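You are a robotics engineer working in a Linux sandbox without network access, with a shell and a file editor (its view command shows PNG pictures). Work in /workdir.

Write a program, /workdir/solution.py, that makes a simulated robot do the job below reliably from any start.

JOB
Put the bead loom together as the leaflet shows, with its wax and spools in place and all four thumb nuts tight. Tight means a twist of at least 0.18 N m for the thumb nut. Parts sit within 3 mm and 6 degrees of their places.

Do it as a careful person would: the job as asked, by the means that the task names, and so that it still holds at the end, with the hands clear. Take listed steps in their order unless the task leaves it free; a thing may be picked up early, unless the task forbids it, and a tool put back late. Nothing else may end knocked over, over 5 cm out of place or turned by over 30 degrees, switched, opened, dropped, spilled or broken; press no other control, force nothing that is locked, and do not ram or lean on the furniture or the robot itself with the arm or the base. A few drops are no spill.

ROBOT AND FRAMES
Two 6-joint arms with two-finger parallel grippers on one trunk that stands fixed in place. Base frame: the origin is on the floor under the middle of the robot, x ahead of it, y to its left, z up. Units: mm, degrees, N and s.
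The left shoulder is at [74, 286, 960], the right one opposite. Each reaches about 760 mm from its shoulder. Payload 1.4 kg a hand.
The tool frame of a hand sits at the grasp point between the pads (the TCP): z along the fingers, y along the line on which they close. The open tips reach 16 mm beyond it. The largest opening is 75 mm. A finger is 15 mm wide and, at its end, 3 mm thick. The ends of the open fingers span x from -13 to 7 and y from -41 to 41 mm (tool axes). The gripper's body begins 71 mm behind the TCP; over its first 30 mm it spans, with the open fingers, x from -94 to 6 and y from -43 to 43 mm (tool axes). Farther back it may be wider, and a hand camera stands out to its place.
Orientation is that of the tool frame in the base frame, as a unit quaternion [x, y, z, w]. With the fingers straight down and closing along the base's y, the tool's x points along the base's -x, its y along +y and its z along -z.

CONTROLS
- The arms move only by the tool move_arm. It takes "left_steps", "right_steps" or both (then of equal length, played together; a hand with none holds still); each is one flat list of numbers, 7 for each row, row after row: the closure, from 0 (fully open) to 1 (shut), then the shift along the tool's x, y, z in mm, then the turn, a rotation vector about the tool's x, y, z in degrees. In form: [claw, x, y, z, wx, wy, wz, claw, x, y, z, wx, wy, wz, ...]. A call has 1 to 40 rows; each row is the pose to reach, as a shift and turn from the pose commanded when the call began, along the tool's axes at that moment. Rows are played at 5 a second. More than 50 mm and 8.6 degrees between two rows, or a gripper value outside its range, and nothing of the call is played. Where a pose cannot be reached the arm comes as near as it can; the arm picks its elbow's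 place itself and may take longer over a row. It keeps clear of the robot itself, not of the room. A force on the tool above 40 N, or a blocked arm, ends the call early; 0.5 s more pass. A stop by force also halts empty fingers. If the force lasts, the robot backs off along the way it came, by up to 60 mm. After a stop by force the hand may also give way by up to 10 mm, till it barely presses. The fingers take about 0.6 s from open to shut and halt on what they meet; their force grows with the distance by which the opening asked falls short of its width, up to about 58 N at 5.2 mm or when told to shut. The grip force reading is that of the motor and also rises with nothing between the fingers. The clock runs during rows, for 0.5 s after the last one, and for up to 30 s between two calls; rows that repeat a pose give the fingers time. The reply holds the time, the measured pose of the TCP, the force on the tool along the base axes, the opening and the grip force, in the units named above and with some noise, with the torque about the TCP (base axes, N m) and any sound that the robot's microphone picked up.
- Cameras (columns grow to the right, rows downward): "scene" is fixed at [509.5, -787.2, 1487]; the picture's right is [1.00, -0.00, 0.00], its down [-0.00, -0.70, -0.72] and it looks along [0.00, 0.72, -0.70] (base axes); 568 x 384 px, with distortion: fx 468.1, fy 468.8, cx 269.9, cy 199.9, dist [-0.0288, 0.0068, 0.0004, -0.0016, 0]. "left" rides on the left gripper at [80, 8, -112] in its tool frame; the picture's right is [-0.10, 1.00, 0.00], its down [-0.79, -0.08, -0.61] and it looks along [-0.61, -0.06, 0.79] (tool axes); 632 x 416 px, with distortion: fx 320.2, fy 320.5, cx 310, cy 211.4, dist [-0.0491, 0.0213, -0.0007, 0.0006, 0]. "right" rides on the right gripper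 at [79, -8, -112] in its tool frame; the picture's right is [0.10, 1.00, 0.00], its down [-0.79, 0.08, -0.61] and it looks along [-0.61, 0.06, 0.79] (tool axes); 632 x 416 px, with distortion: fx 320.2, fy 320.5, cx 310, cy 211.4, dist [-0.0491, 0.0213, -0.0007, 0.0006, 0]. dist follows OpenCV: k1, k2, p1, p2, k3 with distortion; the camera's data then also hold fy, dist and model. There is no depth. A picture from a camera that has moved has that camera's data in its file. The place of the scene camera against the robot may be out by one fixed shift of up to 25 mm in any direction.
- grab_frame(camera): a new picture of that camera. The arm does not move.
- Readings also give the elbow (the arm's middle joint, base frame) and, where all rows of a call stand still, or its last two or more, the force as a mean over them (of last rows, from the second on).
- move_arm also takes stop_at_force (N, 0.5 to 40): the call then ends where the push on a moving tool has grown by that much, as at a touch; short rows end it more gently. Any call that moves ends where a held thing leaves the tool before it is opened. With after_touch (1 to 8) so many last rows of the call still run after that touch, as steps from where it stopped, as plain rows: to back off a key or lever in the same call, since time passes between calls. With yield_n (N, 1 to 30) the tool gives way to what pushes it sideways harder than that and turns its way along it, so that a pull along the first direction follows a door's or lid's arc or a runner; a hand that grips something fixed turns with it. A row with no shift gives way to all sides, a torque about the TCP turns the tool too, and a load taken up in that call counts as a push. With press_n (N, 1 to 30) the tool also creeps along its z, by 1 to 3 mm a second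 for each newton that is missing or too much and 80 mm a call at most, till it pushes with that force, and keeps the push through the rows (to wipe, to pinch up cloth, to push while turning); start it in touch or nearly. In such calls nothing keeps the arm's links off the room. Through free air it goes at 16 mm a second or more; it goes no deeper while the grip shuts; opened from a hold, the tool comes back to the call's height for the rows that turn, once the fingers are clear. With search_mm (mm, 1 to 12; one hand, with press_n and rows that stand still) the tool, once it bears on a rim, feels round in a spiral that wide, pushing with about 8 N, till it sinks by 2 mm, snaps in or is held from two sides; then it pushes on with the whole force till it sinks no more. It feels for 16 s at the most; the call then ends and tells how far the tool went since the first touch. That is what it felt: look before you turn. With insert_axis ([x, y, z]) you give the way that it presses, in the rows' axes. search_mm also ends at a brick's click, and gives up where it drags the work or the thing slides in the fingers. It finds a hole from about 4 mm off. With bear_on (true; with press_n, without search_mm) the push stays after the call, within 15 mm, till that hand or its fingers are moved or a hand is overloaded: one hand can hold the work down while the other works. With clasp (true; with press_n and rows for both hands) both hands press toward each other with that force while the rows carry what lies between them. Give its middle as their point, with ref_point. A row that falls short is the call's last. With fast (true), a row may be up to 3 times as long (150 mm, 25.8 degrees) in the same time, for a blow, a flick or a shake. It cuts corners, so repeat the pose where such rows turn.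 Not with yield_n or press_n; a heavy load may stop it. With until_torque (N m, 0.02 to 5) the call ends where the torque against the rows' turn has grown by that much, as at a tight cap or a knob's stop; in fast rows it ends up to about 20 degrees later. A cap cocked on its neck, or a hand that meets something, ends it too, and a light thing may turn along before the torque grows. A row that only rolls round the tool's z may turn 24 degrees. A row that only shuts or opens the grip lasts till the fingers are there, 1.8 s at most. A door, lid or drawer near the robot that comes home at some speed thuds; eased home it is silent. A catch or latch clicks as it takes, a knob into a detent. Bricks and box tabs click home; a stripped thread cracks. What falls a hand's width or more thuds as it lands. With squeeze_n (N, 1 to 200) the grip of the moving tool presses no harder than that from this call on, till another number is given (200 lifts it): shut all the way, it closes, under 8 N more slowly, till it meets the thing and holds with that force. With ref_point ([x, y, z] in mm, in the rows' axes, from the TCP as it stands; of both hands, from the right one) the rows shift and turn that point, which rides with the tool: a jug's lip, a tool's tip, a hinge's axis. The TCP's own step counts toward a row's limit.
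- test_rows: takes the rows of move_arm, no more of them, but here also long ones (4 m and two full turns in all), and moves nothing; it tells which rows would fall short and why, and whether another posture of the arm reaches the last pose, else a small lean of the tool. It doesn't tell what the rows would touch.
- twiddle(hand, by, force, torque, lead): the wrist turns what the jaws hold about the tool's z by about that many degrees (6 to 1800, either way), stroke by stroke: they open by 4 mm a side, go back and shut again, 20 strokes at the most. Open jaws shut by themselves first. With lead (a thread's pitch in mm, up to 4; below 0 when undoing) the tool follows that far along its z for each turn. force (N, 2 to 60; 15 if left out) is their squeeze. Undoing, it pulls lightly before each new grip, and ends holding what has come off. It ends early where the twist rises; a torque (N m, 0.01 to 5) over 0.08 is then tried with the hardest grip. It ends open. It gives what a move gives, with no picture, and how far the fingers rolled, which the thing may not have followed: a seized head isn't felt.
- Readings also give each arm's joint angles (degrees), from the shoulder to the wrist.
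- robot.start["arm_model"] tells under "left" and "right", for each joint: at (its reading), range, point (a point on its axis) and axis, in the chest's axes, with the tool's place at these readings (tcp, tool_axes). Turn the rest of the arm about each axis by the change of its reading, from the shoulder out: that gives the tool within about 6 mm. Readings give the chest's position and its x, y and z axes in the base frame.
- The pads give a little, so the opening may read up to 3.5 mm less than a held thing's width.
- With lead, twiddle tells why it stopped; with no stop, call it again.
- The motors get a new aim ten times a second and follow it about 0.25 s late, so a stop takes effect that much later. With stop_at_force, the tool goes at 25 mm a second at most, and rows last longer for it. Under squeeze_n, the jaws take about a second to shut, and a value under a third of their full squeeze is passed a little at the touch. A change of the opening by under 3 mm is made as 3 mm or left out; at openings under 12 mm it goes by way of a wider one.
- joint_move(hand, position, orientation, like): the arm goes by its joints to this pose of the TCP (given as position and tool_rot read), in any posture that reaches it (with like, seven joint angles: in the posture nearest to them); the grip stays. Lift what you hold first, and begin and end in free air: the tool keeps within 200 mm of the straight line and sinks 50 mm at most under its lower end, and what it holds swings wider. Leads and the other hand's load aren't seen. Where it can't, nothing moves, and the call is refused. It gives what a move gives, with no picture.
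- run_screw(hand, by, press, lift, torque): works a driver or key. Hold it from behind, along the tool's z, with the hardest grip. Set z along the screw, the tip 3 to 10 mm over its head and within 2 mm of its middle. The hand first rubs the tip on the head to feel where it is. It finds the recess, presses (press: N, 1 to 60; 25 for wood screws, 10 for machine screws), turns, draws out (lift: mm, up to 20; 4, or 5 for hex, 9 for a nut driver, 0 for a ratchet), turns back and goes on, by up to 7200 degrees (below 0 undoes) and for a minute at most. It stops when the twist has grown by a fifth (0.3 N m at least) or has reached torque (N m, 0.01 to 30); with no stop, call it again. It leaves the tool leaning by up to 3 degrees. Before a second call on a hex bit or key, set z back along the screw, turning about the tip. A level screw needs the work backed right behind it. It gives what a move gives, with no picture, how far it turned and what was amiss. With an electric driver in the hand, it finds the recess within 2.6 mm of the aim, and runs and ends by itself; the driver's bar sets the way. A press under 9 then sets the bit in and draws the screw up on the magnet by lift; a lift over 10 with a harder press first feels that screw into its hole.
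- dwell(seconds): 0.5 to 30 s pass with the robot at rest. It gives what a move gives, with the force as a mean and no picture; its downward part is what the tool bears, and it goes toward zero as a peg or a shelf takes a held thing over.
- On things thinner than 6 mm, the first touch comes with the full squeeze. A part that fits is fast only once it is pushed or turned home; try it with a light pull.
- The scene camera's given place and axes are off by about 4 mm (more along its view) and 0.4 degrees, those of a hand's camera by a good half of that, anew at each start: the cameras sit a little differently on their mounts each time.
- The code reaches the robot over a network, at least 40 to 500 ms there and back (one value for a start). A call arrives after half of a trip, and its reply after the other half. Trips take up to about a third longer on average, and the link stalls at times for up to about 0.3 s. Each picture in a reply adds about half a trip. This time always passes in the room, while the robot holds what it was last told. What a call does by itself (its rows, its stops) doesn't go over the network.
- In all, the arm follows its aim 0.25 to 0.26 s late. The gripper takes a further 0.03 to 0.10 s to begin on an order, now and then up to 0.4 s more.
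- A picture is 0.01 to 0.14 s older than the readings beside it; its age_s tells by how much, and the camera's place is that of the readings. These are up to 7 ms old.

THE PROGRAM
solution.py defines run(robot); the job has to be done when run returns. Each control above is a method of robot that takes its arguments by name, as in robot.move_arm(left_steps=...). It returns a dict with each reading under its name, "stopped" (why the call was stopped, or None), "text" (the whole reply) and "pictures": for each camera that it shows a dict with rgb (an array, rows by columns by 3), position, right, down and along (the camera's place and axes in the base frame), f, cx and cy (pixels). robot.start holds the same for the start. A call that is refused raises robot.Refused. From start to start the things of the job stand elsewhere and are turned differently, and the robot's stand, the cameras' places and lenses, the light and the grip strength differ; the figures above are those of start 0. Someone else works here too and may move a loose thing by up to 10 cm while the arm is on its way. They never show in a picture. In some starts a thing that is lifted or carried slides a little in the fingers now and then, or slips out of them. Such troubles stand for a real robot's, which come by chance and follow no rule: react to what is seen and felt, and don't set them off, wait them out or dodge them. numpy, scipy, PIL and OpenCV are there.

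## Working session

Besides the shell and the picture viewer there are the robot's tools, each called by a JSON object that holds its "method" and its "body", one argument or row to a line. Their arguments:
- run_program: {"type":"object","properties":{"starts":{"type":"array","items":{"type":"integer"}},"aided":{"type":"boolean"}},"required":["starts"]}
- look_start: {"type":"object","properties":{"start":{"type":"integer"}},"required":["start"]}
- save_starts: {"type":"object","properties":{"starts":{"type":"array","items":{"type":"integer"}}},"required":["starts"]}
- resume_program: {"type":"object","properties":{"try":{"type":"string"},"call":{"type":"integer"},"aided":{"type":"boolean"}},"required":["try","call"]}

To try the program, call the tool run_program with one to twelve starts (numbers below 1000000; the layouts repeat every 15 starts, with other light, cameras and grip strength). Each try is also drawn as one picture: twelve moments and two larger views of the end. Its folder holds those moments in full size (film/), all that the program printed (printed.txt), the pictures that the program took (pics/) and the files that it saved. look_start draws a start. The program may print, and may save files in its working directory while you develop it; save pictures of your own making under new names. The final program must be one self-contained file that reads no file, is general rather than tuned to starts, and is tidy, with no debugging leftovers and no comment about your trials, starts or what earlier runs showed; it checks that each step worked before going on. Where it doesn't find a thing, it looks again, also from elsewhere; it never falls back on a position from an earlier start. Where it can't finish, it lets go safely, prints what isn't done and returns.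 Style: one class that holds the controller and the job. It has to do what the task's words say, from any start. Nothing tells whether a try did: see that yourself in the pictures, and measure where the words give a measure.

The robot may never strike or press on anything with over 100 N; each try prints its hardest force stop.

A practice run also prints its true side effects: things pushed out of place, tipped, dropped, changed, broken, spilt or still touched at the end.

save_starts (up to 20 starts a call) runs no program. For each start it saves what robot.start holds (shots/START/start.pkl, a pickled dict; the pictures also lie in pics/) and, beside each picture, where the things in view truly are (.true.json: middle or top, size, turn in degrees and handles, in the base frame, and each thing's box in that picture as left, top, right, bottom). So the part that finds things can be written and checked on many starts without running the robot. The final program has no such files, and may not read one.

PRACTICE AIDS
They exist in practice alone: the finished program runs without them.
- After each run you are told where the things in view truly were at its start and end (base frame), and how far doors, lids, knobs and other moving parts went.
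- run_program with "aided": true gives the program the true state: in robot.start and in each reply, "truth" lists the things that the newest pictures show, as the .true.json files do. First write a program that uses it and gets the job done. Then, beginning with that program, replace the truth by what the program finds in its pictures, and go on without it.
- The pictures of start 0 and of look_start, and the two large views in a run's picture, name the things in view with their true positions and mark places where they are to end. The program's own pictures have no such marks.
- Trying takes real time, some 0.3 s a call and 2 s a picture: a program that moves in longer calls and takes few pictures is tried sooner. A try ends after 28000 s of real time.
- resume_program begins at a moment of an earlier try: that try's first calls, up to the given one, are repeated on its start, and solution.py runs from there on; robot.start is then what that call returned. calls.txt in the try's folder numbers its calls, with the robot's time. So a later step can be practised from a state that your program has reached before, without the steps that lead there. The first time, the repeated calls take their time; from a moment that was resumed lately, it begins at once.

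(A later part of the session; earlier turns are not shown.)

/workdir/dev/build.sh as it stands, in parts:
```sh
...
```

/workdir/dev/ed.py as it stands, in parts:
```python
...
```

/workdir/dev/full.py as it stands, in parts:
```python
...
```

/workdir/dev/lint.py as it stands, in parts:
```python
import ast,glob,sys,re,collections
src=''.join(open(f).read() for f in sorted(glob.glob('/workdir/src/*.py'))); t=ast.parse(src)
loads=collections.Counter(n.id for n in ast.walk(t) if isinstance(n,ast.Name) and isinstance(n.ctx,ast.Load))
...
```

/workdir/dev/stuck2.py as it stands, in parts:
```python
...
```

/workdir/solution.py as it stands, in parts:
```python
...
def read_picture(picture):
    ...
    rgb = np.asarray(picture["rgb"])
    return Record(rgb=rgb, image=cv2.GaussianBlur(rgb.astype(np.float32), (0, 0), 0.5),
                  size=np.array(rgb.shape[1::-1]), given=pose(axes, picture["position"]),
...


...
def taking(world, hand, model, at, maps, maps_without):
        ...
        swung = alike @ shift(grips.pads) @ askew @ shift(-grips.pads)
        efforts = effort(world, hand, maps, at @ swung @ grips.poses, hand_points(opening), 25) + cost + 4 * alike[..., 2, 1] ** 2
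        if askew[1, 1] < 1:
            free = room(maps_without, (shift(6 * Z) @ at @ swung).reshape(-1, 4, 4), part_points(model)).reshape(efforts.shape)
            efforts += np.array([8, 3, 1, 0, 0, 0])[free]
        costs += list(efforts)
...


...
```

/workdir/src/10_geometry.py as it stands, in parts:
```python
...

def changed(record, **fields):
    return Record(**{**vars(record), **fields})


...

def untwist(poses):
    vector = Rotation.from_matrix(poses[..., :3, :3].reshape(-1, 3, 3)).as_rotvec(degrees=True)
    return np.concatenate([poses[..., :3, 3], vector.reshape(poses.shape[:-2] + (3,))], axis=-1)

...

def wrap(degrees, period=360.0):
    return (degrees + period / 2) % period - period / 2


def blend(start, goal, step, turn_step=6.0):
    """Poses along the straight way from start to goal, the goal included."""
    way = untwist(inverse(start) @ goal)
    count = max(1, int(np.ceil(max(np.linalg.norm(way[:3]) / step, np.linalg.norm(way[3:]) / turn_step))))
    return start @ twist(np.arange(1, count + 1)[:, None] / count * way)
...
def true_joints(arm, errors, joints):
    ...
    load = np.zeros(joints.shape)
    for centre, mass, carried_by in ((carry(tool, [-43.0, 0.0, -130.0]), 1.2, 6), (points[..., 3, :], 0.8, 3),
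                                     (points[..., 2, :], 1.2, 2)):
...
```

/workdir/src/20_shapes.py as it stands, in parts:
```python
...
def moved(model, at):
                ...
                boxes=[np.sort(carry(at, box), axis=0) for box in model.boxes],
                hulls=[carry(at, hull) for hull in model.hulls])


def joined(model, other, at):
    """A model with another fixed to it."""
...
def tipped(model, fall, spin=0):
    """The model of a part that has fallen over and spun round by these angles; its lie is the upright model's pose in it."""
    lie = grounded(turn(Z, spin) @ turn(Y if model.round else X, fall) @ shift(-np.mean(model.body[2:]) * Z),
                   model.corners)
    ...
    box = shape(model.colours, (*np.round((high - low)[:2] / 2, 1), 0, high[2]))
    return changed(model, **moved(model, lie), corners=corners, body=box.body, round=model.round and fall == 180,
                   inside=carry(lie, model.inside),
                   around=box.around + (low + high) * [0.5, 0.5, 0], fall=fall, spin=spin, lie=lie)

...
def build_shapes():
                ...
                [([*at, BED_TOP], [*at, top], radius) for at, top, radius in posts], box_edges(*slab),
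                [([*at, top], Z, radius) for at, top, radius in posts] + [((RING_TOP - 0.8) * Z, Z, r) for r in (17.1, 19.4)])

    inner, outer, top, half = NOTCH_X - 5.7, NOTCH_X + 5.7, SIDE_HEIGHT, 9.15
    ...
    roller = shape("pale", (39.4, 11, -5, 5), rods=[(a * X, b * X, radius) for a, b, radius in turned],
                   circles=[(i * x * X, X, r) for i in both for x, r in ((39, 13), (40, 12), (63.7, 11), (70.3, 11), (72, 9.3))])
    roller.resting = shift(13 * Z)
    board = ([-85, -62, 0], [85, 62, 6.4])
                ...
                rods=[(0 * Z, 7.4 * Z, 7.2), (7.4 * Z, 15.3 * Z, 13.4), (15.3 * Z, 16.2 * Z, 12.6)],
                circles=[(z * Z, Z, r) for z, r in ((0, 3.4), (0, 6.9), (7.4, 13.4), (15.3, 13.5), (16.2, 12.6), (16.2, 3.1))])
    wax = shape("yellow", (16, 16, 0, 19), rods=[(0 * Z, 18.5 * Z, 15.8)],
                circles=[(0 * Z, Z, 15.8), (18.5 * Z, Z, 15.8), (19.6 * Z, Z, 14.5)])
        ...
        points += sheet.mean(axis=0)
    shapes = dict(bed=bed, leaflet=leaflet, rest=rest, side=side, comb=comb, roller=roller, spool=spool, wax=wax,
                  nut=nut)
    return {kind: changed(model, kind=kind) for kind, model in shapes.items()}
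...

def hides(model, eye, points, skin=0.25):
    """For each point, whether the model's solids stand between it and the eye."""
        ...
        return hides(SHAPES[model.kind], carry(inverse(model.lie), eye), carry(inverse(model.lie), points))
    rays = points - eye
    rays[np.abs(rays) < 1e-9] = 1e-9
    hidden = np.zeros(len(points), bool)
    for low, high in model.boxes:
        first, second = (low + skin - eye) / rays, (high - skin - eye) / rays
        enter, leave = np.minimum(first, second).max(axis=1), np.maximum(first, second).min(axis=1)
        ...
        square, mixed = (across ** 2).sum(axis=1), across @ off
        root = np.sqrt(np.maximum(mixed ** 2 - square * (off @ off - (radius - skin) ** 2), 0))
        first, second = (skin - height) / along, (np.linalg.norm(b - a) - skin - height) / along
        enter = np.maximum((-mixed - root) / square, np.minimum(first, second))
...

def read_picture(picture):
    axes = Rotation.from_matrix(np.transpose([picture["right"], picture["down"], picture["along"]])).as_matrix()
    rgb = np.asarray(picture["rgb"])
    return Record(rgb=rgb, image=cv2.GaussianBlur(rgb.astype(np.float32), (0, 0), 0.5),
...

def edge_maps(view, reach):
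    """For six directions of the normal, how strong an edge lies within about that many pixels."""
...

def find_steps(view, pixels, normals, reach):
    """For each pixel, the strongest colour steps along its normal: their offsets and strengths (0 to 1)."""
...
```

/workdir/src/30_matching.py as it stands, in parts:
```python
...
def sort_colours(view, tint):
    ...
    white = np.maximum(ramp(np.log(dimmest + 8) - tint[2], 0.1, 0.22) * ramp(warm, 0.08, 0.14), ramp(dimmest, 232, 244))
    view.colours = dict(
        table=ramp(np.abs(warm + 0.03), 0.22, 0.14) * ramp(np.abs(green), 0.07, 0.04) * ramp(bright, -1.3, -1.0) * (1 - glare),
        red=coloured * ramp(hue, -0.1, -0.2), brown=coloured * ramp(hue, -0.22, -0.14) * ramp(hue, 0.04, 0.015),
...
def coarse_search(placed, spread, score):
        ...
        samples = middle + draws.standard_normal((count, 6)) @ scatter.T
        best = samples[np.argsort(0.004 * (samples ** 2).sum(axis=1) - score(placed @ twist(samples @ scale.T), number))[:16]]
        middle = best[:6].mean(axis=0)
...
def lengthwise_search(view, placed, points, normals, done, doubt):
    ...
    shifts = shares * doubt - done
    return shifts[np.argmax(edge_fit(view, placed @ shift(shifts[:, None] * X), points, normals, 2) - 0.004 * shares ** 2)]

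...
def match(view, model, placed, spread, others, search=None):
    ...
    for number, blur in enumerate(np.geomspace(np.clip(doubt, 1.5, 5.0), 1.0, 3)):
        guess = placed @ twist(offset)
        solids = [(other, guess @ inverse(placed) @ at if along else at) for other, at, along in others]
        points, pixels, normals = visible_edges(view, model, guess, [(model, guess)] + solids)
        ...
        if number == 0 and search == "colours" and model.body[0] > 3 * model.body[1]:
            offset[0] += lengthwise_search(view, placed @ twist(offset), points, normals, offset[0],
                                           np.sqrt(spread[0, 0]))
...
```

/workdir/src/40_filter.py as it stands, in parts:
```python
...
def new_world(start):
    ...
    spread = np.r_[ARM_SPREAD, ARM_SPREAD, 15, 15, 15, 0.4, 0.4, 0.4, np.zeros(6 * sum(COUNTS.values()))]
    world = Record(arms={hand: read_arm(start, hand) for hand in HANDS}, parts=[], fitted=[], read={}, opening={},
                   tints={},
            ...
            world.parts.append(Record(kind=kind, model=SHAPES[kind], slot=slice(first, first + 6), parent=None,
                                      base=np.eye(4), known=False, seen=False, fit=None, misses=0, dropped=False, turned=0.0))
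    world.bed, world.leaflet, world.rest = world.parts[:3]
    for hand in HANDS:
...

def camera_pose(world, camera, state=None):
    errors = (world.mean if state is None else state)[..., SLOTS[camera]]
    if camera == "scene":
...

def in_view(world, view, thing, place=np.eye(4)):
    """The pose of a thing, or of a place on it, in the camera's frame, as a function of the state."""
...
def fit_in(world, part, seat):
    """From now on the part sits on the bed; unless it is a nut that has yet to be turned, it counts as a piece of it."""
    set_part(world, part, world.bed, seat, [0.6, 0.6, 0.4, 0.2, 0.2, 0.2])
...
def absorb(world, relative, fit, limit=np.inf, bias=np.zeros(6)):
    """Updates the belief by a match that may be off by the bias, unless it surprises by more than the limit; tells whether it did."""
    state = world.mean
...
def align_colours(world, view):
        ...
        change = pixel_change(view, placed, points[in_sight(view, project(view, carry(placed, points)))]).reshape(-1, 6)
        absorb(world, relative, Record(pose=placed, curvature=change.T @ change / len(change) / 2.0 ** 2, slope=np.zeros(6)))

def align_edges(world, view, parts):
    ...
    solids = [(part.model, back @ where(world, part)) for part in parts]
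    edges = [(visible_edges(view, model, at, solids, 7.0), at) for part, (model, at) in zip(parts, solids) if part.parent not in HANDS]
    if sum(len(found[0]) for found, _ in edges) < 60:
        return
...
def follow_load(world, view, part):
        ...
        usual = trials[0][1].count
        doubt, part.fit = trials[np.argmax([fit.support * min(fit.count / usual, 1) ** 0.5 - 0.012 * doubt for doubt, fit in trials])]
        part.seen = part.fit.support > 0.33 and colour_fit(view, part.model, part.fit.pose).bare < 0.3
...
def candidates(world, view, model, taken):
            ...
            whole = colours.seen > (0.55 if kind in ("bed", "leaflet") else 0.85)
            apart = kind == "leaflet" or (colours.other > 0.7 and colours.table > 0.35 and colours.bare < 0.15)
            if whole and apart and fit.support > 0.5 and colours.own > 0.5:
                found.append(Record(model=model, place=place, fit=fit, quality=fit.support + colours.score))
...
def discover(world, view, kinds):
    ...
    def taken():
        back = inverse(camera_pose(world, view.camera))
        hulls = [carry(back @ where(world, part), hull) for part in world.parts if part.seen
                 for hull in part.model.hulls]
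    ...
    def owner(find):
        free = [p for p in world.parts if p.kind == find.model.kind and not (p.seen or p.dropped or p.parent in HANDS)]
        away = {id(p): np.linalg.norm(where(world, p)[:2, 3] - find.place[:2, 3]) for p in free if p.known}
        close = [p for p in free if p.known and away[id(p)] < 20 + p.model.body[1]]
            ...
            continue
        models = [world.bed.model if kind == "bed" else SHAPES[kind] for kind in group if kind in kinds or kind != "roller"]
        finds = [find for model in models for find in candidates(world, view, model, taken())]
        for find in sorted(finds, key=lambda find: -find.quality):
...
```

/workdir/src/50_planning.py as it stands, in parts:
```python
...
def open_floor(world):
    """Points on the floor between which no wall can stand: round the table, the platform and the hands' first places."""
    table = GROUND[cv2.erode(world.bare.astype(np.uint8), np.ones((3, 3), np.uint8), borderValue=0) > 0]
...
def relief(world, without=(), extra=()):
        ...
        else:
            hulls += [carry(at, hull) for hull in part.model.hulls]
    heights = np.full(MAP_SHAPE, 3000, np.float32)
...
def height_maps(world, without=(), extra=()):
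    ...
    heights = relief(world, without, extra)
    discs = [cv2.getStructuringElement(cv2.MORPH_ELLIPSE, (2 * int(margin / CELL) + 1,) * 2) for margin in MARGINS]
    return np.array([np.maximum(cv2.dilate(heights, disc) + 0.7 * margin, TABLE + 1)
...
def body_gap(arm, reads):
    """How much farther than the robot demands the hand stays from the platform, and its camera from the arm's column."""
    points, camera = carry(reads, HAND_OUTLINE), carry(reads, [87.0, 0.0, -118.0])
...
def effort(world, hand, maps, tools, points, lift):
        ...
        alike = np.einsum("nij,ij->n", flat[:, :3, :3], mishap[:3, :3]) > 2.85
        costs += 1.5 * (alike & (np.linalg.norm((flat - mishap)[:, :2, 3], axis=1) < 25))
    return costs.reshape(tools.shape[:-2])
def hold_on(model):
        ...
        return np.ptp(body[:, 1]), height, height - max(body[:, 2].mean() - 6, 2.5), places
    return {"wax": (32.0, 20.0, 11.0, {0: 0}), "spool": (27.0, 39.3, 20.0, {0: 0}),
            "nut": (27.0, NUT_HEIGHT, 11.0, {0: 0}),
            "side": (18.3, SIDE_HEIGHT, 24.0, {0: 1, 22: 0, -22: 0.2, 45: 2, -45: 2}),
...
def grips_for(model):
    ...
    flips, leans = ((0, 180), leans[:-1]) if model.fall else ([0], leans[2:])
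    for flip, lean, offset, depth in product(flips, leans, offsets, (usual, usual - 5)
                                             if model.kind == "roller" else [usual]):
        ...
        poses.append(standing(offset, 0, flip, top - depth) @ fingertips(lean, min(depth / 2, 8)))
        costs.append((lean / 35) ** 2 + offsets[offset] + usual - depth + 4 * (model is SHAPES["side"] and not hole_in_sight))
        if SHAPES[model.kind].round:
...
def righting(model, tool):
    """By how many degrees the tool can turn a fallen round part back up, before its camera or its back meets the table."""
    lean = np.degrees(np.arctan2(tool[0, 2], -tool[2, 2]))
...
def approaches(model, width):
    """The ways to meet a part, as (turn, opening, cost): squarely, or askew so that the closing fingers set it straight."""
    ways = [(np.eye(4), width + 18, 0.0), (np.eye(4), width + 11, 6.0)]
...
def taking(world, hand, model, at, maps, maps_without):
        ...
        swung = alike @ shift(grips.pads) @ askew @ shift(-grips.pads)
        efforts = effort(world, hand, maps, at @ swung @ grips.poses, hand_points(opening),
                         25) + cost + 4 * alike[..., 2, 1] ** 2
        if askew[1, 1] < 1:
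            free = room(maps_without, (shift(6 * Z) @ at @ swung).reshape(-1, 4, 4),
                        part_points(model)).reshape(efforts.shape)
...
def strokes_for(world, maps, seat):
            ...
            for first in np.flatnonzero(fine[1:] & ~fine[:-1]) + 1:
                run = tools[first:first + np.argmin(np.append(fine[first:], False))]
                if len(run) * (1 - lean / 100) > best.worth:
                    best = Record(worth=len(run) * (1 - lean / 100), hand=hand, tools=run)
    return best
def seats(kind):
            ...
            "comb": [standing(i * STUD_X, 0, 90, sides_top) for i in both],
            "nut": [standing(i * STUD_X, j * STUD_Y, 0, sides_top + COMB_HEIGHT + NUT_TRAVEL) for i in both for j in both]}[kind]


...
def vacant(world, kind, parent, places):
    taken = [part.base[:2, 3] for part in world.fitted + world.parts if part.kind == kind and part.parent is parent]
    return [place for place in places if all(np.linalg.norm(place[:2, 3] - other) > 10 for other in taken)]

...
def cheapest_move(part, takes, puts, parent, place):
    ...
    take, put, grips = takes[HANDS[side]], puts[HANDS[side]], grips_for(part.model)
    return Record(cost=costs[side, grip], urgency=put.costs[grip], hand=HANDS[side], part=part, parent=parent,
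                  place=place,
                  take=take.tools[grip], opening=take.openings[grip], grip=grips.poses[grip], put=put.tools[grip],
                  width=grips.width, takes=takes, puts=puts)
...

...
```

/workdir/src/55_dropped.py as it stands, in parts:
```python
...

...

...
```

```bash
cd /workdir/dev && python3 - <<'E'
from ed import *
import re,glob
D='src/55_dropped.py'
def line(f,start,new,n=1):
    f='/workdir/'+f; L=open(f).read().split('\n'); I=[i for i,l in enumerate(L) if l.strip().startswith(start)]
    assert len(I)==1,(start,I); L[I[0]:I[0]+n]=new.split('\n'); open(f,'w').write('\n'.join(L))
# helpers
for f in glob.glob('/workdir/src/*.py'):
    s=open(f).read()
    s=s.replace('inverse(camera_pose(world, view.camera))','to_camera(world, view)')
    s=re.sub(r'inverse\(where\(world, ([\w.\[\]]+)\)\) @ where\(world, ([\w.\[\]]+)\)',r'seen_from(world, \1, \2)',s)
    open(f,'w').write(s)
sub(F,'''def camera_pose(world, camera, state=None):
''','''def seen_from(world, frame, thing):
    """The pose of a part or tool in the frame of another."""
    return inverse(where(world, frame)) @ where(world, thing)


def camera_pose(world, camera, state=None):
    """The true pose of a camera, as believed or for given states."""
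''')
sub(F,'''def in_view(world''','''def to_camera(world, view):
    """What takes poses from the base frame into that of the view's camera."""
    return inverse(camera_pose(world, view.camera))


def in_view(world''')
sub(G,'''def wrap(degrees, period=360.0):
    return (degrees + period / 2) % period - period / 2


def blend(start, goal, step, turn_step=6.0):
    """Poses along the straight way from start to goal, the goal included."""''','''def apart(first, second):
    """The level distance between poses."""
    return np.linalg.norm((first - second)[..., :2, 3], axis=-1)


def wrap(degrees):
    return (degrees + 180.0) % 360.0 - 180.0


def blend(start, goal, step):
    """Poses along the straight way from start to goal, the goal included, at most a step and 6 degrees apart."""''')
sub(G,'np.linalg.norm(way[3:]) / turn_step','np.linalg.norm(way[3:]) / 6')
line(G,'for centre, mass, carried_by in','''    masses = (carry(tool, [-43.0, 0.0, -130.0]), 1.2, 6), (points[..., 3, :], 0.8, 3), (points[..., 2, :], 1.2, 2)
    for centre, mass, carried_by in masses:''',2)
sub(G,'''def changed(record, **fields):
''','''def changed(record, **fields):
    """A copy of a record with some other fields."""
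''')
sub(G,'''def untwist(poses):
''','''def untwist(poses):
    """The shift and the rotation vector of each pose."""
''')
# shapes
line(S,'"""The model of a part that has fallen over','''    """The model of a part that has fallen over and spun by these angles; its lie is the upright model's pose in it."""''')
line(S,'lie = grounded(turn(Z, spin)','''    toppled = turn(Z, spin) @ turn(Y if model.round else X, fall) @ shift(-np.mean(model.body[2:]) * Z)
    lie = grounded(toppled, model.corners)''',2)
line(S,'return changed(model, **moved(model, lie)','''    return changed(model, **moved(model, lie), corners=corners, body=box.body, round=model.round and fall == 180,
                   inside=carry(lie, model.inside), around=box.around + (low + high) * [0.5, 0.5, 0],
                   fall=fall, spin=spin, lie=lie)''',3)
line(S,'[([*at, top], Z, radius) for','''                [([*at, top], Z, radius) for at, top, radius in posts]
                + [((RING_TOP - 0.8) * Z, Z, radius) for radius in (17.1, 19.4)])''')
line(S,'circles=[(i * x * X','''                   circles=[(i * x * X, X, r) for i in both
                            for x, r in ((39, 13), (40, 12), (63.7, 11), (70.3, 11), (72, 9.3))])''')
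line(S,'circles=[(z * Z, Z, r) for z, r in ((0, 3.4)','''                circles=[(z * Z, Z, r) for z, r in ((0, 3.4), (0, 6.9), (7.4, 13.4),
                                                    (15.3, 13.5), (16.2, 12.6), (16.2, 3.1))])''')
line(S,'shapes = dict(bed=bed','''    shapes = dict(bed=bed, leaflet=leaflet, rest=rest, side=side, comb=comb,
                  roller=roller, spool=spool, wax=wax, nut=nut)''',2)
between(S,'def edge_maps(','def find_steps(','''def widened(values, radius):
    """For each cell of a map, the greatest value within that many cells."""
    return cv2.dilate(values, cv2.getStructuringElement(cv2.MORPH_ELLIPSE, (2 * radius + 1,) * 2))


def edge_maps(view, reach):
    """For six directions of the normal, how strong an edge lies within about that many pixels."""
    if reach not in view.edges:
        smooth, level, layers = cv2.GaussianBlur(view.image, (0, 0), 0.8), view.image.mean(axis=2) + 25, []
        across, down = cv2.Sobel(smooth, -1, 1, 0) / 8, cv2.Sobel(smooth, -1, 0, 1) / 8
        for angle in np.arange(6) * np.pi / 6:
            cosine, sine = float(np.cos(angle)), float(np.sin(angle))
            square = np.linalg.norm(cosine * across + sine * down, axis=2)
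            askew = np.linalg.norm(cosine * down - sine * across, axis=2)
            strength = np.maximum((square - 2 * askew) / level - 0.015, 0) * ~view.blocked
            layers.append(cv2.GaussianBlur(widened(strength / (strength + 0.04), reach // 2), (0, 0), reach / 2))
        view.edges[reach] = np.array(layers)
    return view.edges[reach]


''')
sub(S,'def hides(model, eye, points, skin=0.25):','def hides(model, eye, points):')
sub(S,'    rays = points - eye\n','    rays, inset = points - eye, 0.25\n')
sub(S,'(low + skin - eye) / rays, (high - skin - eye)','(low + inset - eye) / rays, (high - inset - eye)')
sub(S,'(radius - skin)','(radius - inset)'); sub(S,'(skin - height) / along, (np.linalg.norm(b - a) - skin - height)','(inset - height) / along, (np.linalg.norm(b - a) - inset - height)')
sub(S,'''def read_picture(picture):
''','''def read_picture(picture):
    """A view: the image, its camera's data, and a mask of the pixels that are not to be used."""
''')
sub(S,'''def joined(model''','''def hulls_at(model, at):
    """The convex pieces of a model at this pose."""
    return [carry(at, hull) for hull in model.hulls]


def joined(model''')
sub(S,'hulls=[carry(at, hull) for hull in model.hulls])','hulls=hulls_at(model, at))')
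# matching
line(M,'table=ramp(np.abs(warm + 0.03)','''        table=plain * ramp(bright, -1.3, -1.0) * (1 - glare),''')
sub(M,'''    view.colours = dict(
''','''    plain = ramp(np.abs(warm + 0.03), 0.22, 0.14) * ramp(np.abs(green), 0.07, 0.04)
    view.colours = dict(
''')
line(M,'best = samples[np.argsort(0.004','''        scores = score(placed @ twist(samples @ scale.T), number) - 0.004 * (samples ** 2).sum(axis=1)
        best = samples[np.argsort(-scores)[:16]]''')
line(M,'return shifts[np.argmax(edge_fit','''    scores = edge_fit(view, placed @ shift(shifts[:, None] * X), points, normals, 2) - 0.004 * shares ** 2
    return shifts[np.argmax(scores)]''')
line(M,'offset[0] += lengthwise_search','''            guess = placed @ twist(offset)
            offset[0] += lengthwise_search(view, guess, points, normals, offset[0], np.sqrt(spread[0, 0]))''',2)
# filter
line(F,'world = Record(arms=','''    mean = np.r_[ARM_ERRORS, ARM_ERRORS, np.zeros(len(spread) - 2 * len(ARM_ERRORS))]
    world = Record(mean=mean, cov=np.diag(spread ** 2), arms={hand: read_arm(start, hand) for hand in HANDS},
                   parts=[], fitted=[], read={}, opening={}, tints={}, mishaps=[], unmounted=list(HANDS),
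                   bare=np.zeros(GROUND.shape[:2], bool))''',4)
line(F,'base=np.eye(4), known=False','''                                      base=np.eye(4), known=False, seen=False, fit=None, misses=0,
                                      dropped=False, turned=0.0))''')
line(F,'"""From now on the part sits on the bed','''    """From now on the part sits on the bed and, unless it is a nut yet to be turned, counts as a piece of it."""''')
line(F,'"""Updates the belief by a match','''    """Takes in a match that may be off by the bias, unless its surprise is over the limit; tells whether it did."""''')
line(F,'absorb(world, relative, Record(pose=placed, curvature=change.T','''        curvature = change.T @ change / len(change) / 2.0 ** 2
        absorb(world, relative, Record(pose=placed, curvature=curvature, slope=np.zeros(6)))''')
line(F,'edges = [(visible_edges(view, model, at, solids, 7.0)','''    edges = [(visible_edges(view, model, at, solids, 7.0), at)
             for part, (model, at) in zip(parts, solids) if part.parent not in HANDS]''')
line(F,'doubt, part.fit = trials[np.argmax','''        scores = [fit.support * min(fit.count / usual, 1) ** 0.5 - 0.012 * doubt for doubt, fit in trials]
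        doubt, part.fit = trials[np.argmax(scores)]''')
line(F,'hulls = [carry(to_camera(world, view) @ where(world, part), hull)','''        hulls = hulls_at(part.model, to_camera(world, view) @ where(world, part))''',2)
line(F,'hulls = [carry(back @ where(world, part), hull) for part in world.parts if part.seen','''        hulls = [hull for part in world.parts if part.seen for hull in hulls_at(part.model, back @ where(world, part))]''',2)
line(F,'models = [world.bed.model if','''        models = [world.bed.model if kind == "bed" else SHAPES[kind]
                  for kind in group if kind in kinds or kind != "roller"]''')
sub(F,'np.linalg.norm(where(world, p)[:2, 3] - find.place[:2, 3])','apart(where(world, p), find.place)')
sub(F,'            apart = kind ==','            distinct = kind =='); sub(F,'whole and apart and','whole and distinct and')
# planning
line(P,'"""Points on the floor between which','''    """Points on the floor between which no wall stands: round the table, the platform and where the hands began."""''')
line(P,'"""How much farther than the robot demands','''    """The room to spare between the hand and the platform, and between its camera and the arm's column."""''')
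sub(P,'hulls += [carry(at, hull) for hull in part.model.hulls]','hulls += hulls_at(part.model, at)')
line(P,'discs = [cv2.getStructuringElement','''    return np.array([np.maximum(widened(heights, int(margin / CELL)) + 0.7 * margin, TABLE + 1) for margin in MARGINS])''',3)
line(P,'return {"wax": (32.0, 20.0','''    return {"wax": (32.0, 20.0, 11.0, {0: 0}),
            "spool": (27.0, 39.3, 20.0, {0: 0}),''')
line(P,'for flip, lean, offset, depth in product(','''    depths = (usual, usual - 5) if model.kind == "roller" else [usual]
    for flip, lean, offset, depth in product(flips, leans, offsets, depths):''',2)
line(P,'costs.append((lean / 35) ** 2 + offsets','''        costs.append((lean / 35) ** 2 + offsets[offset] + usual - depth)
        if model is SHAPES["side"] and not hole_in_sight:
            costs[-1] += 4''')
line(P,'"""By how many degrees the tool can turn','''    """By how many degrees the tool can turn a fallen round part up, before its camera or back meets the table."""''')
line(P,'"""The ways to meet a part, as','''    """The ways to meet a part, as (turn, opening, cost): squarely, or askew so that the fingers set it straight."""''')
line(P,'efforts = effort(world, hand, maps, at @ swung','''        efforts = effort(world, hand, maps, at @ swung @ grips.poses, hand_points(opening), 25) + cost
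        efforts += 4 * alike[..., 2, 1] ** 2''',2)
line(P,'free = room(maps_without','''            free = room(maps_without, (shift(6 * Z) @ at @ swung).reshape(-1, 4, 4), part_points(model))
            efforts += np.array([8, 3, 1, 0, 0, 0])[free.reshape(efforts.shape)]''',3)
sub(P,'''                run = tools[first:first + np.argmin(np.append(fine[first:], False))]
                if len(run) * (1 - lean / 100) > best.worth:
                    best = Record(worth=len(run) * (1 - lean / 100), hand=hand, tools=run)''','''                stroke = tools[first:first + np.argmin(np.append(fine[first:], False))]
                if len(stroke) * (1 - lean / 100) > best.worth:
                    best = Record(worth=len(stroke) * (1 - lean / 100), hand=hand, tools=stroke)''')
line(P,'"nut": [standing(i * STUD_X','''            "nut": [standing(i * STUD_X, j * STUD_Y, 0, sides_top + COMB_HEIGHT + NUT_TRAVEL)
                    for i in both for j in both]}[kind]''')
sub(P,'''    taken = [part.base[:2, 3] for part in world.fitted + world.parts if part.kind == kind and part.parent is parent]
    return [place for place in places if all(np.linalg.norm(place[:2, 3] - other) > 10 for other in taken)]''','''    """Those places on a parent at which no part of this kind sits."""
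    taken = [part.base for part in world.fitted + world.parts if part.kind == kind and part.parent is parent]
    return [place for place in places if all(apart(place, other) > 10 for other in taken)]''')
line(P,'return Record(cost=costs[side, grip], urgency','''    return Record(cost=costs[side, grip], urgency=put.costs[grip], hand=HANDS[side], part=part, parent=parent,
                  place=place, take=take.tools[grip], opening=take.openings[grip], grip=grips.poses[grip],
                  put=put.tools[grip], width=grips.width, takes=takes, puts=puts)''',4)
line(P,'crowding = np.array([20, 9','''            if not room(maps, way, core).all():
                continue
            crowding = np.array([20, 9, 6, 3, 1, 0])[room(maps, way, points)].max()''')
line(P,'"""The next move for a loose part','''    """The next move for a loose part of this kind, a dropped one first.

    It goes to a seat or, if no grip serves at both ends, to a better spot.
    """''')
sub(P,'''    loom = [carry(bed @ seat, hull) for kind in ENTRY for seat in seats(kind) for hull in SHAPES[kind].hulls]''','''    loom = [hull for kind in ENTRY for seat in seats(kind) for hull in hulls_at(SHAPES[kind], bed @ seat)]''')
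sub(P,'np.linalg.norm((at - bed)[:2, 3])','apart(at, bed)')
line(P,'"""The move that picks up a fallen part.','''    """The move that picks up a fallen part; with no room for that, it is dragged or, if round, gripped anyhow."""''')
line(P,'"""The move that sets a held part on a free spot','''    """The move that sets a held part on a free spot; a fallen round one is turned up as far as the hand can."""''')
sub(P,'np.linalg.norm((places - where(world, part))[:, :2, 3], axis=1)','apart(places, where(world, part))')
sub(P,'(np.linalg.norm((flat - mishap)[:, :2, 3], axis=1) < 25)','(apart(flat, mishap) < 25)')
line(P,'"""The move with which the other hand takes','''    """The move with which the other hand takes a fallen part by its top; the giver holds it at the move's place."""''')
line(P,'places = pose(Rotation.random','''    turns = Rotation.random(12000, random_state=0).as_matrix()
    places = pose(turns, draws.uniform([300, -150, 880], [520, 150, 1100], (len(turns), 3)))''')
line(P,'+ effort(world, giver, maps, places @ held','''                + effort(world, giver, maps, places @ held @ shift(-back / 2 * Z), loaded, 0)[:, None]
                for back in (0, RUN_UP))''')
sub(P,'np.linalg.norm((at - place)[:2, 3])','apart(at, place)')
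# dropped
line(D,'back, mask = to_camera','''    mask = cv2.morphologyEx(view.colours["print"], cv2.MORPH_OPEN, np.ones((61, 61)))
    solids = [(part.model, to_camera(world, view) @ where(world, part)) for part in world.parts if part.known]''',2)
line(D,'return changed(view, edges={}','''    return changed(view, edges={}, blocked=view.blocked | (widened(mask, 2) > 0))''')
line(D,'"""Heading by heading, the poses','''    """Heading by heading, how a part would lie on the table or on other things, near pixels of its colour."""
    camera, heights = camera_pose(world, view.camera), np.maximum(relief(world), TABLE)
    steps, layers = np.arange(-400, 400, 3.5), shift(np.outer(TABLE + np.arange(10, 90, 12), Z))
    spots = np.stack(np.meshgrid(camera[0, 3] + steps, camera[1, 3] + steps, 0), axis=-1).reshape(-1, 3)
    seen, rows, columns = sightings(view, carry(inverse(camera) @ layers, spots))
    coloured = (seen & (own_colour(view, model)[rows, columns] > 0.5)).any(axis=0)
    spots = spots[coloured & (heights[cells(spots)] < TABLE + 95)]''',5)
line(D,'"""The few resting poses at which','''    """The few resting poses at which the colours fit and the part accounts best for the novel edges."""''')
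line(D,'poses, scores = np.vstack([poses, some])','''                poses = np.vstack([poses, some])
                scores = np.append(scores, edge_fit(novel, back @ some, points, normals, 3))''')
line(D,'"""Where a dropped part may be','''    """Where a dropped part may be, as (model, parent, place, leeway): on a seat, stuck above it, or lying about."""''')
line(D,'"""How badly (0 to 1) the picture agrees','''    """How badly (0 to 1) the picture agrees with a comb bar: it shows a steel coil from above, wood from below."""''')
line(D,'return wood(0, COMB_HEIGHT + 2.3) if','''    if facing > -0.2:
        return wood(0, COMB_HEIGHT + 2.3)
    return 1 - min(wood(y, 0) for y in (-3, 0, 3)) if facing < -0.7 else 0.0''')
line(D,'''"""The guess that a hand's view bears''','''    """The guess that a hand's view bears out best, if any; it is sure if the part shows well and nearly whole."""''')
# motion
line(O,'corners = route(world, hand, height_maps','''        maps = height_maps(world, extra=past)
        corners = route(world, hand, maps, points, self.aims[hand], reading_for(world, hand, goal))''',2)
line(O,'"""Takes the tool straight down to a true pose','''        """Takes the tool straight down to a true pose; where friction holds it off, it comes down anew."""''')
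line(O,'"""A pose in free air, swivelled','''        """A pose in free air, swivelled outwards as far as walls allow; it leans more if the wrist needs that."""''')
line(O,'tools = standing(*world.arms[hand].base[:2], yaws, height)','''        spots = standing(*world.arms[hand].base[:2], yaws, height) @ shift(radius * X)
        tools = spots[:, None] @ pointing(0, lean + np.arange(0, 30, 2.0))''')
sub(O,'np.linalg.norm(goal[:3, 3] - where(self.world, hand)[:3, 3])','np.linalg.norm((goal - where(self.world, hand))[:3, 3])')
line(O,'kinds = {*kinds, *(part.kind','''        missed = [part.kind for part in world.parts if part.known and part.parent is None and part.fit and part.misses]
        kinds = [kind for kind in {*kinds, *missed} if camera != "scene" or not SHAPES[kind].round]''',2)
line(O,'"""Looks at a point, which shows beside','''        """Looks past the fingers at a point; the hand leans more or keeps farther off if it has to."""''')
line(O,'tools = tools[(slack_at(world, hand, tools) > 6)','''        clear = room(height_maps(world), tools, hand_points(SHUT)) == len(MARGINS)
        tools = tools[clear & (slack_at(world, hand, tools) > 6)]''')
line(O,'broadside = wrap(2 *','''                broadside = wrap(2 * (bearing(world.arms[hand], point) + 90 - heading(find.middle))) / 2
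                swing += share * (broadside if length > 30 else roll)
                view = self.look_at(hand, point, swing, [], 200 + length, lean)''',2)
line(O,'lost = [where(world, part)[:2, 3] for','''        unknown = [part for part in world.parts if part.kind == kind and not part.known]
        lost, table = [where(world, part)[:2, 3] for part in unknown if part.misses], GROUND[world.bare][:, :2]''')
sub(O,'np.abs(GROUND[world.bare][:, :2] - spot)','np.abs(table - spot)')
line(O,'for hand in sorted(empty, key=','''            empty.sort(key=lambda hand: np.linalg.norm(world.arms[hand].base[:2] - spot))
            for hand in empty[:2 if number < 5 else 1]:''')
line(O,'if np.abs(slid).max() > 5 and np.isinf','''        points = hand_points(move.width + 7)
        if np.abs(slid).max() > 5 and np.isinf(effort(world, move.hand, height_maps(world), tool, points, 20)):''',2)
line(O,'"""Carries the part over its place and lowers','''        """Carries the part over its place and lowers it; where it stands on a rim, tries again a little aside."""''')
line(O,'self.slide(move.hand, self.above(move.hand, where(self.world, move.hand),','''                height = entry + 20 - self.departure(aim)[1]
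                self.slide(move.hand, self.above(move.hand, where(self.world, move.hand), height), 6.0)''',2)
sub(O,'np.linalg.norm((high - where(world, hand))[:2, 3])','apart(high, where(world, hand))')
sub(O,'np.linalg.norm((self.tool_for(move) - high)[:2, 3])','apart(self.tool_for(move), high)')
line(O,'resisted = resisted + 1 if self.stroke(','''            squeeze = 200.0 if overdue else NUT_SQUEEZE
            resisted = resisted + 1 if self.stroke(hand, nut, plan.tools, squeeze, last) else 0''',2)
sub(O,'''        elif parts:
            self.carry_out(plan_pick(world, fallen[0]) if fallen else (kind == "side" and plan_clearing(world)) or plan_move(world, kind))
''','''        elif fallen:
            self.carry_out(plan_pick(world, fallen[0]))
        elif parts:
            self.carry_out((kind == "side" and plan_clearing(world)) or plan_move(world, kind))
''')
E
python3 lint.py; cat smoke.py; grep -n "\.rgb" *.py | head
```

```text
unused top ['run']
unused local build_shapes {'points'}
unused __init__
unused field rgb
no docstring ['other_hand', 'unit', 'pose', 'shift', 'turn', 'inverse', 'standing', 'heading', 'wrap', 'box_corners', 'box_edges', 'unmasked', 'in_sight', 'own_colour', 'loosen', 'cells', 'part_points', 'free_seats', 'run', '__init__', 'grip', 'held', 'park', 'make_way_for', 'glance', 'departure', 'build']
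long 0 of 2309
import pickle,os,sys
os.chdir('/tmp'); g={}; exec(compile(open('/workdir/solution.py').read(),'/workdir/solution.py','exec'),g)
class Moved(BaseException): pass
class R:
    start=pickle.load(open('/workdir/shots/1/start.pkl','rb'))
    class Refused(Exception): pass
    def move_arm(s,**k): raise Moved
try: g['run'](R())
except Moved: print('smoke ok')
c_tmp.py:7:        im=np.pad(view.rgb[:,:,::-1],((200,200),(200,200),(0,0)))[u[1]+110:u[1]+290,u[0]+110:u[0]+290]
h1.py:15:    m=a.proj(ap(inv(Ta)@Tt,Pt)).astype(np.float32); im=cv2.remap(a.rgb[:,:,::-1],m,None,cv2.INTER_CUBIC)
h2.py:19:    im=cv2.resize(view.rgb[:,:,::-1],None,fx=1.4,fy=1.4); px=visible_edges(view,SHAPES[kind],base.pose,[(SHAPES[kind],base.pose)])[1]
k1.py:29:    im=cv2.resize(v.rgb[:,:,::-1],None,fx=2,fy=2)
k9.py:14:    v.rgb=v.rgb.copy(); v.rgb[v.blocked,2]=160; ims.append(overlay(w,v,1.4))
lib.py:16:    im=cv2.resize(view.rgb[:,:,::-1],None,fx=k,fy=k,interpolation=cv2.INTER_CUBIC)
show.py:18:    im=cv2.resize(view.rgb[:,:,::-1],None,fx=k,fy=k,interpolation=cv2.INTER_CUBIC); back=inverse(C); S=[(mod(p[0]),back@p[1]) for p in parts]
t1.py:14:    m=silhouette(v,[carry(inverse(M),x) for x in hand_hulls(75)]); im=v.rgb[:,:,::-1].copy(); im[cv2.morphologyEx(m,cv2.MORPH_GRADIENT,np.ones((2,2)))>0]=(0,255,0); ims.append(im[130:])
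t2.py:38:    im=cv2.resize(a.v.rgb[:,:,::-1],None,fx=4,fy=4,interpolation=cv2.INTER_CUBIC)
vis.py:15:        s.rgb=pic['rgb']; s.h,s.w=s.rgb.shape[:2]
```

```bash
cd /workdir/dev && python3 - <<'E'
from ed import *
sub(S,'Record(rgb=rgb, image=','Record(image=')
E
sed -i 's/view\.rgb\[/view.image.astype(np.uint8)[/' lib.py show.py; sed -n 1,10p show.py | cut -c1-200
cat > replay.py <<'E'
"""replay.py RUN [max calls] : feeds a run's replies to solution.py and compares the commands"""
import pickle,os,sys,glob,cv2,numpy as np,time
log=pickle.loads(b''.join(open(f,'rb').read() for f in sorted(glob.glob(f'/workdir/runs/{sys.argv[1]}/log.pkl*'))))[0]
os.makedirs('/tmp/replay/'+sys.argv[1],exist_ok=True); os.chdir('/tmp/replay/'+sys.argv[1]); g={}; exec(compile(open('/workdir/solution.py').read(),'/workdir/solution.py','exec'),g)
class End(BaseException): pass
class R:
    start=log[0][2]; n=0; worst=0
    class Refused(Exception): pass
    def __getattr__(s,name):
        def call(**k):
            R.n+=1
            if R.n>=min(len(log),int((sys.argv[2:]or[9999])[0])): raise End('end')
            n,k0,r=log[R.n]
            if n!=name or set(k)!=set(k0): raise End(f'differs {name} {list(k)} {n} {list(k0)}')
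            for a in k:
                if a.endswith('steps'):
                    if len(k[a])!=len(k0[a]): raise End('rows differ')
                    R.worst=max(R.worst,np.abs(np.array(k[a])-k0[a]).max())
            if R.worst>3: raise End('values differ')
            r=dict(r)
            if r.get('pictures'): r['pictures']={c:dict(p,rgb=cv2.imdecode(p['rgb'],1)) for c,p in r['pictures'].items()}
            return r
        return call
try: g['run'](R()); e='returned'
except End as x: e=x
print(sys.argv[1],e,'at call',R.n,'of',len(log),'worst',R.worst)
E
cd ..; dev/build.sh dev/trace.py dev/drops.py; (timeout 560 python3 dev/replay.py 048_start110 330 | tail -1 & timeout 560 python3 dev/replay.py 048_start109 330 | tail -1; wait)
```

```text
"""show.py run call[,call..] [scale] [crop x0,y0,x1,y1] : pictures with the beliefs after each look"""
from lib import *
import os
def load_run(run):
    d=[x for x in sorted(glob.glob('/workdir/runs/*')) if os.path.basename(x).startswith(run)][0]
    log,bel=pickle.loads(b''.join(open(f,'rb').read() for f in sorted(glob.glob(d+'/log.pkl*'))))
    first=open((glob.glob(d+'/trace.txt')+[d+'/printed.txt'])[0]).read()
    import re
    m=re.search(r'RESUMED (\d+)',first); n0=int(m.group(1)) if m else 0
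    return d,log,bel,n0
real time 5 cpu 7
smoke ok
048_start109 rows differ at call 37 of 980 worst 0.04946379933892331
048_start110 rows differ at call 117 of 888 worst 0.06898843981213076
```

```bash
cd /workdir/dev && cat > replay.py <<'E'
"""replay.py RUN SRCDIR OUT : feeds a run's replies to the sources and saves the commands"""
import pickle,os,sys,glob,cv2,numpy as np,time
log=pickle.loads(b''.join(open(f,'rb').read() for f in sorted(glob.glob(f'/workdir/runs/{sys.argv[1]}/log.pkl*'))))[0]
g={}; exec(compile(''.join(open(f).read() for f in sorted(glob.glob(sys.argv[2]+'/*.py'))),'src','exec'),g); out=[]; T=time.time()
class End(BaseException): pass
class R:
    start=log[0][2]
    class Refused(Exception): pass
    def __getattr__(s,name):
        def call(**k):
            if len(out)+1>=len(log) or time.time()-T>500: raise End('end')
            n,k0,r=log[len(out)+1]
            if n!=name: raise End(f'differs {name} {n}')
            out.append(np.array(k.get('left_steps',k.get('right_steps',[0])))); r=dict(r)
            if r.get('pictures'): r['pictures']={c:dict(p,rgb=cv2.imdecode(p['rgb'],1)) for c,p in r['pictures'].items()}
            return r
        return call
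try: g['run'](R()); e='returned'
except End as x: e=x
print(sys.argv[1],e,'at call',len(out),'of',len(log),'%.0fs'%(time.time()-T)); pickle.dump(out,open(sys.argv[3],'wb'))
E
export OMP_NUM_THREADS=1 OPENBLAS_NUM_THREADS=1; (python3 replay.py 044_start54 /workdir/src /tmp/o1.pkl 2>&1| tail -2 & python3 replay.py 044_start54 /tmp/src_bak_c11 /tmp/o2.pkl 2>&1| tail -2; wait); python3 -c "
import pickle,numpy as np
a,b=[pickle.load(open(f'/tmp/o{i}.pkl','rb')) for i in(1,2)]
d=[np.abs(x-y).max() if x.shape==y.shape else 999 for x,y in zip(a,b)]; print(len(d),max(d),np.argmax(d))"
```

```text
044_start54 differs grab_frame move_arm at call 134 of 720 51s
044_start54 differs grab_frame move_arm at call 134 of 720 58s
134 0.0 0
```

```bash
cd /workdir; dev/build.sh dev/trace.py dev/full.py; cd dev; python3 stuck2.py 047_10 | cut -c1-80; python3 d1.py comb 3 | tail -3 | cut -c1-200
```

```text
real time 6 cpu 7
smoke ok
047_100_99 spool 90 1s TAKE cost 12.0 left spin 90 open 57 tool [-7.  0. 24.] ti
047_101_476 roller 0 2s TAKE cost 7.2 left spin 0 open 44 tool [-6. -2. 13.] til
047_103_802 nut 90 1s TAKE cost inf left spin 0 open 44 tool [ 2.  0. 25.] tilt 
047_104_106 spool 90 1s TAKE cost 12.0 right spin 135 open 65 tool [-7.  0. 24.]
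047_104_362 roller 0 33s DRAG cost 26.9 left spin 0 open 8 tool [81.  0. 24.] ti
047_104_55 wax 90 1s TAKE cost 13.8 right spin 45 open 54 tool [-8.  0. 25.] til
047_107_160 spool 90 3s TAKE cost 11.4 right spin 135 open 65 tool [-6.  0. 25.]
047_107_300 side 0 1s TAKE cost 3.0 left spin 0 open 36 tool [30. -0. 38.] tilt 
047_107_356 side 90 3s TAKE cost inf left spin 0 open 64 tool [49.  0. 20.] tilt
```

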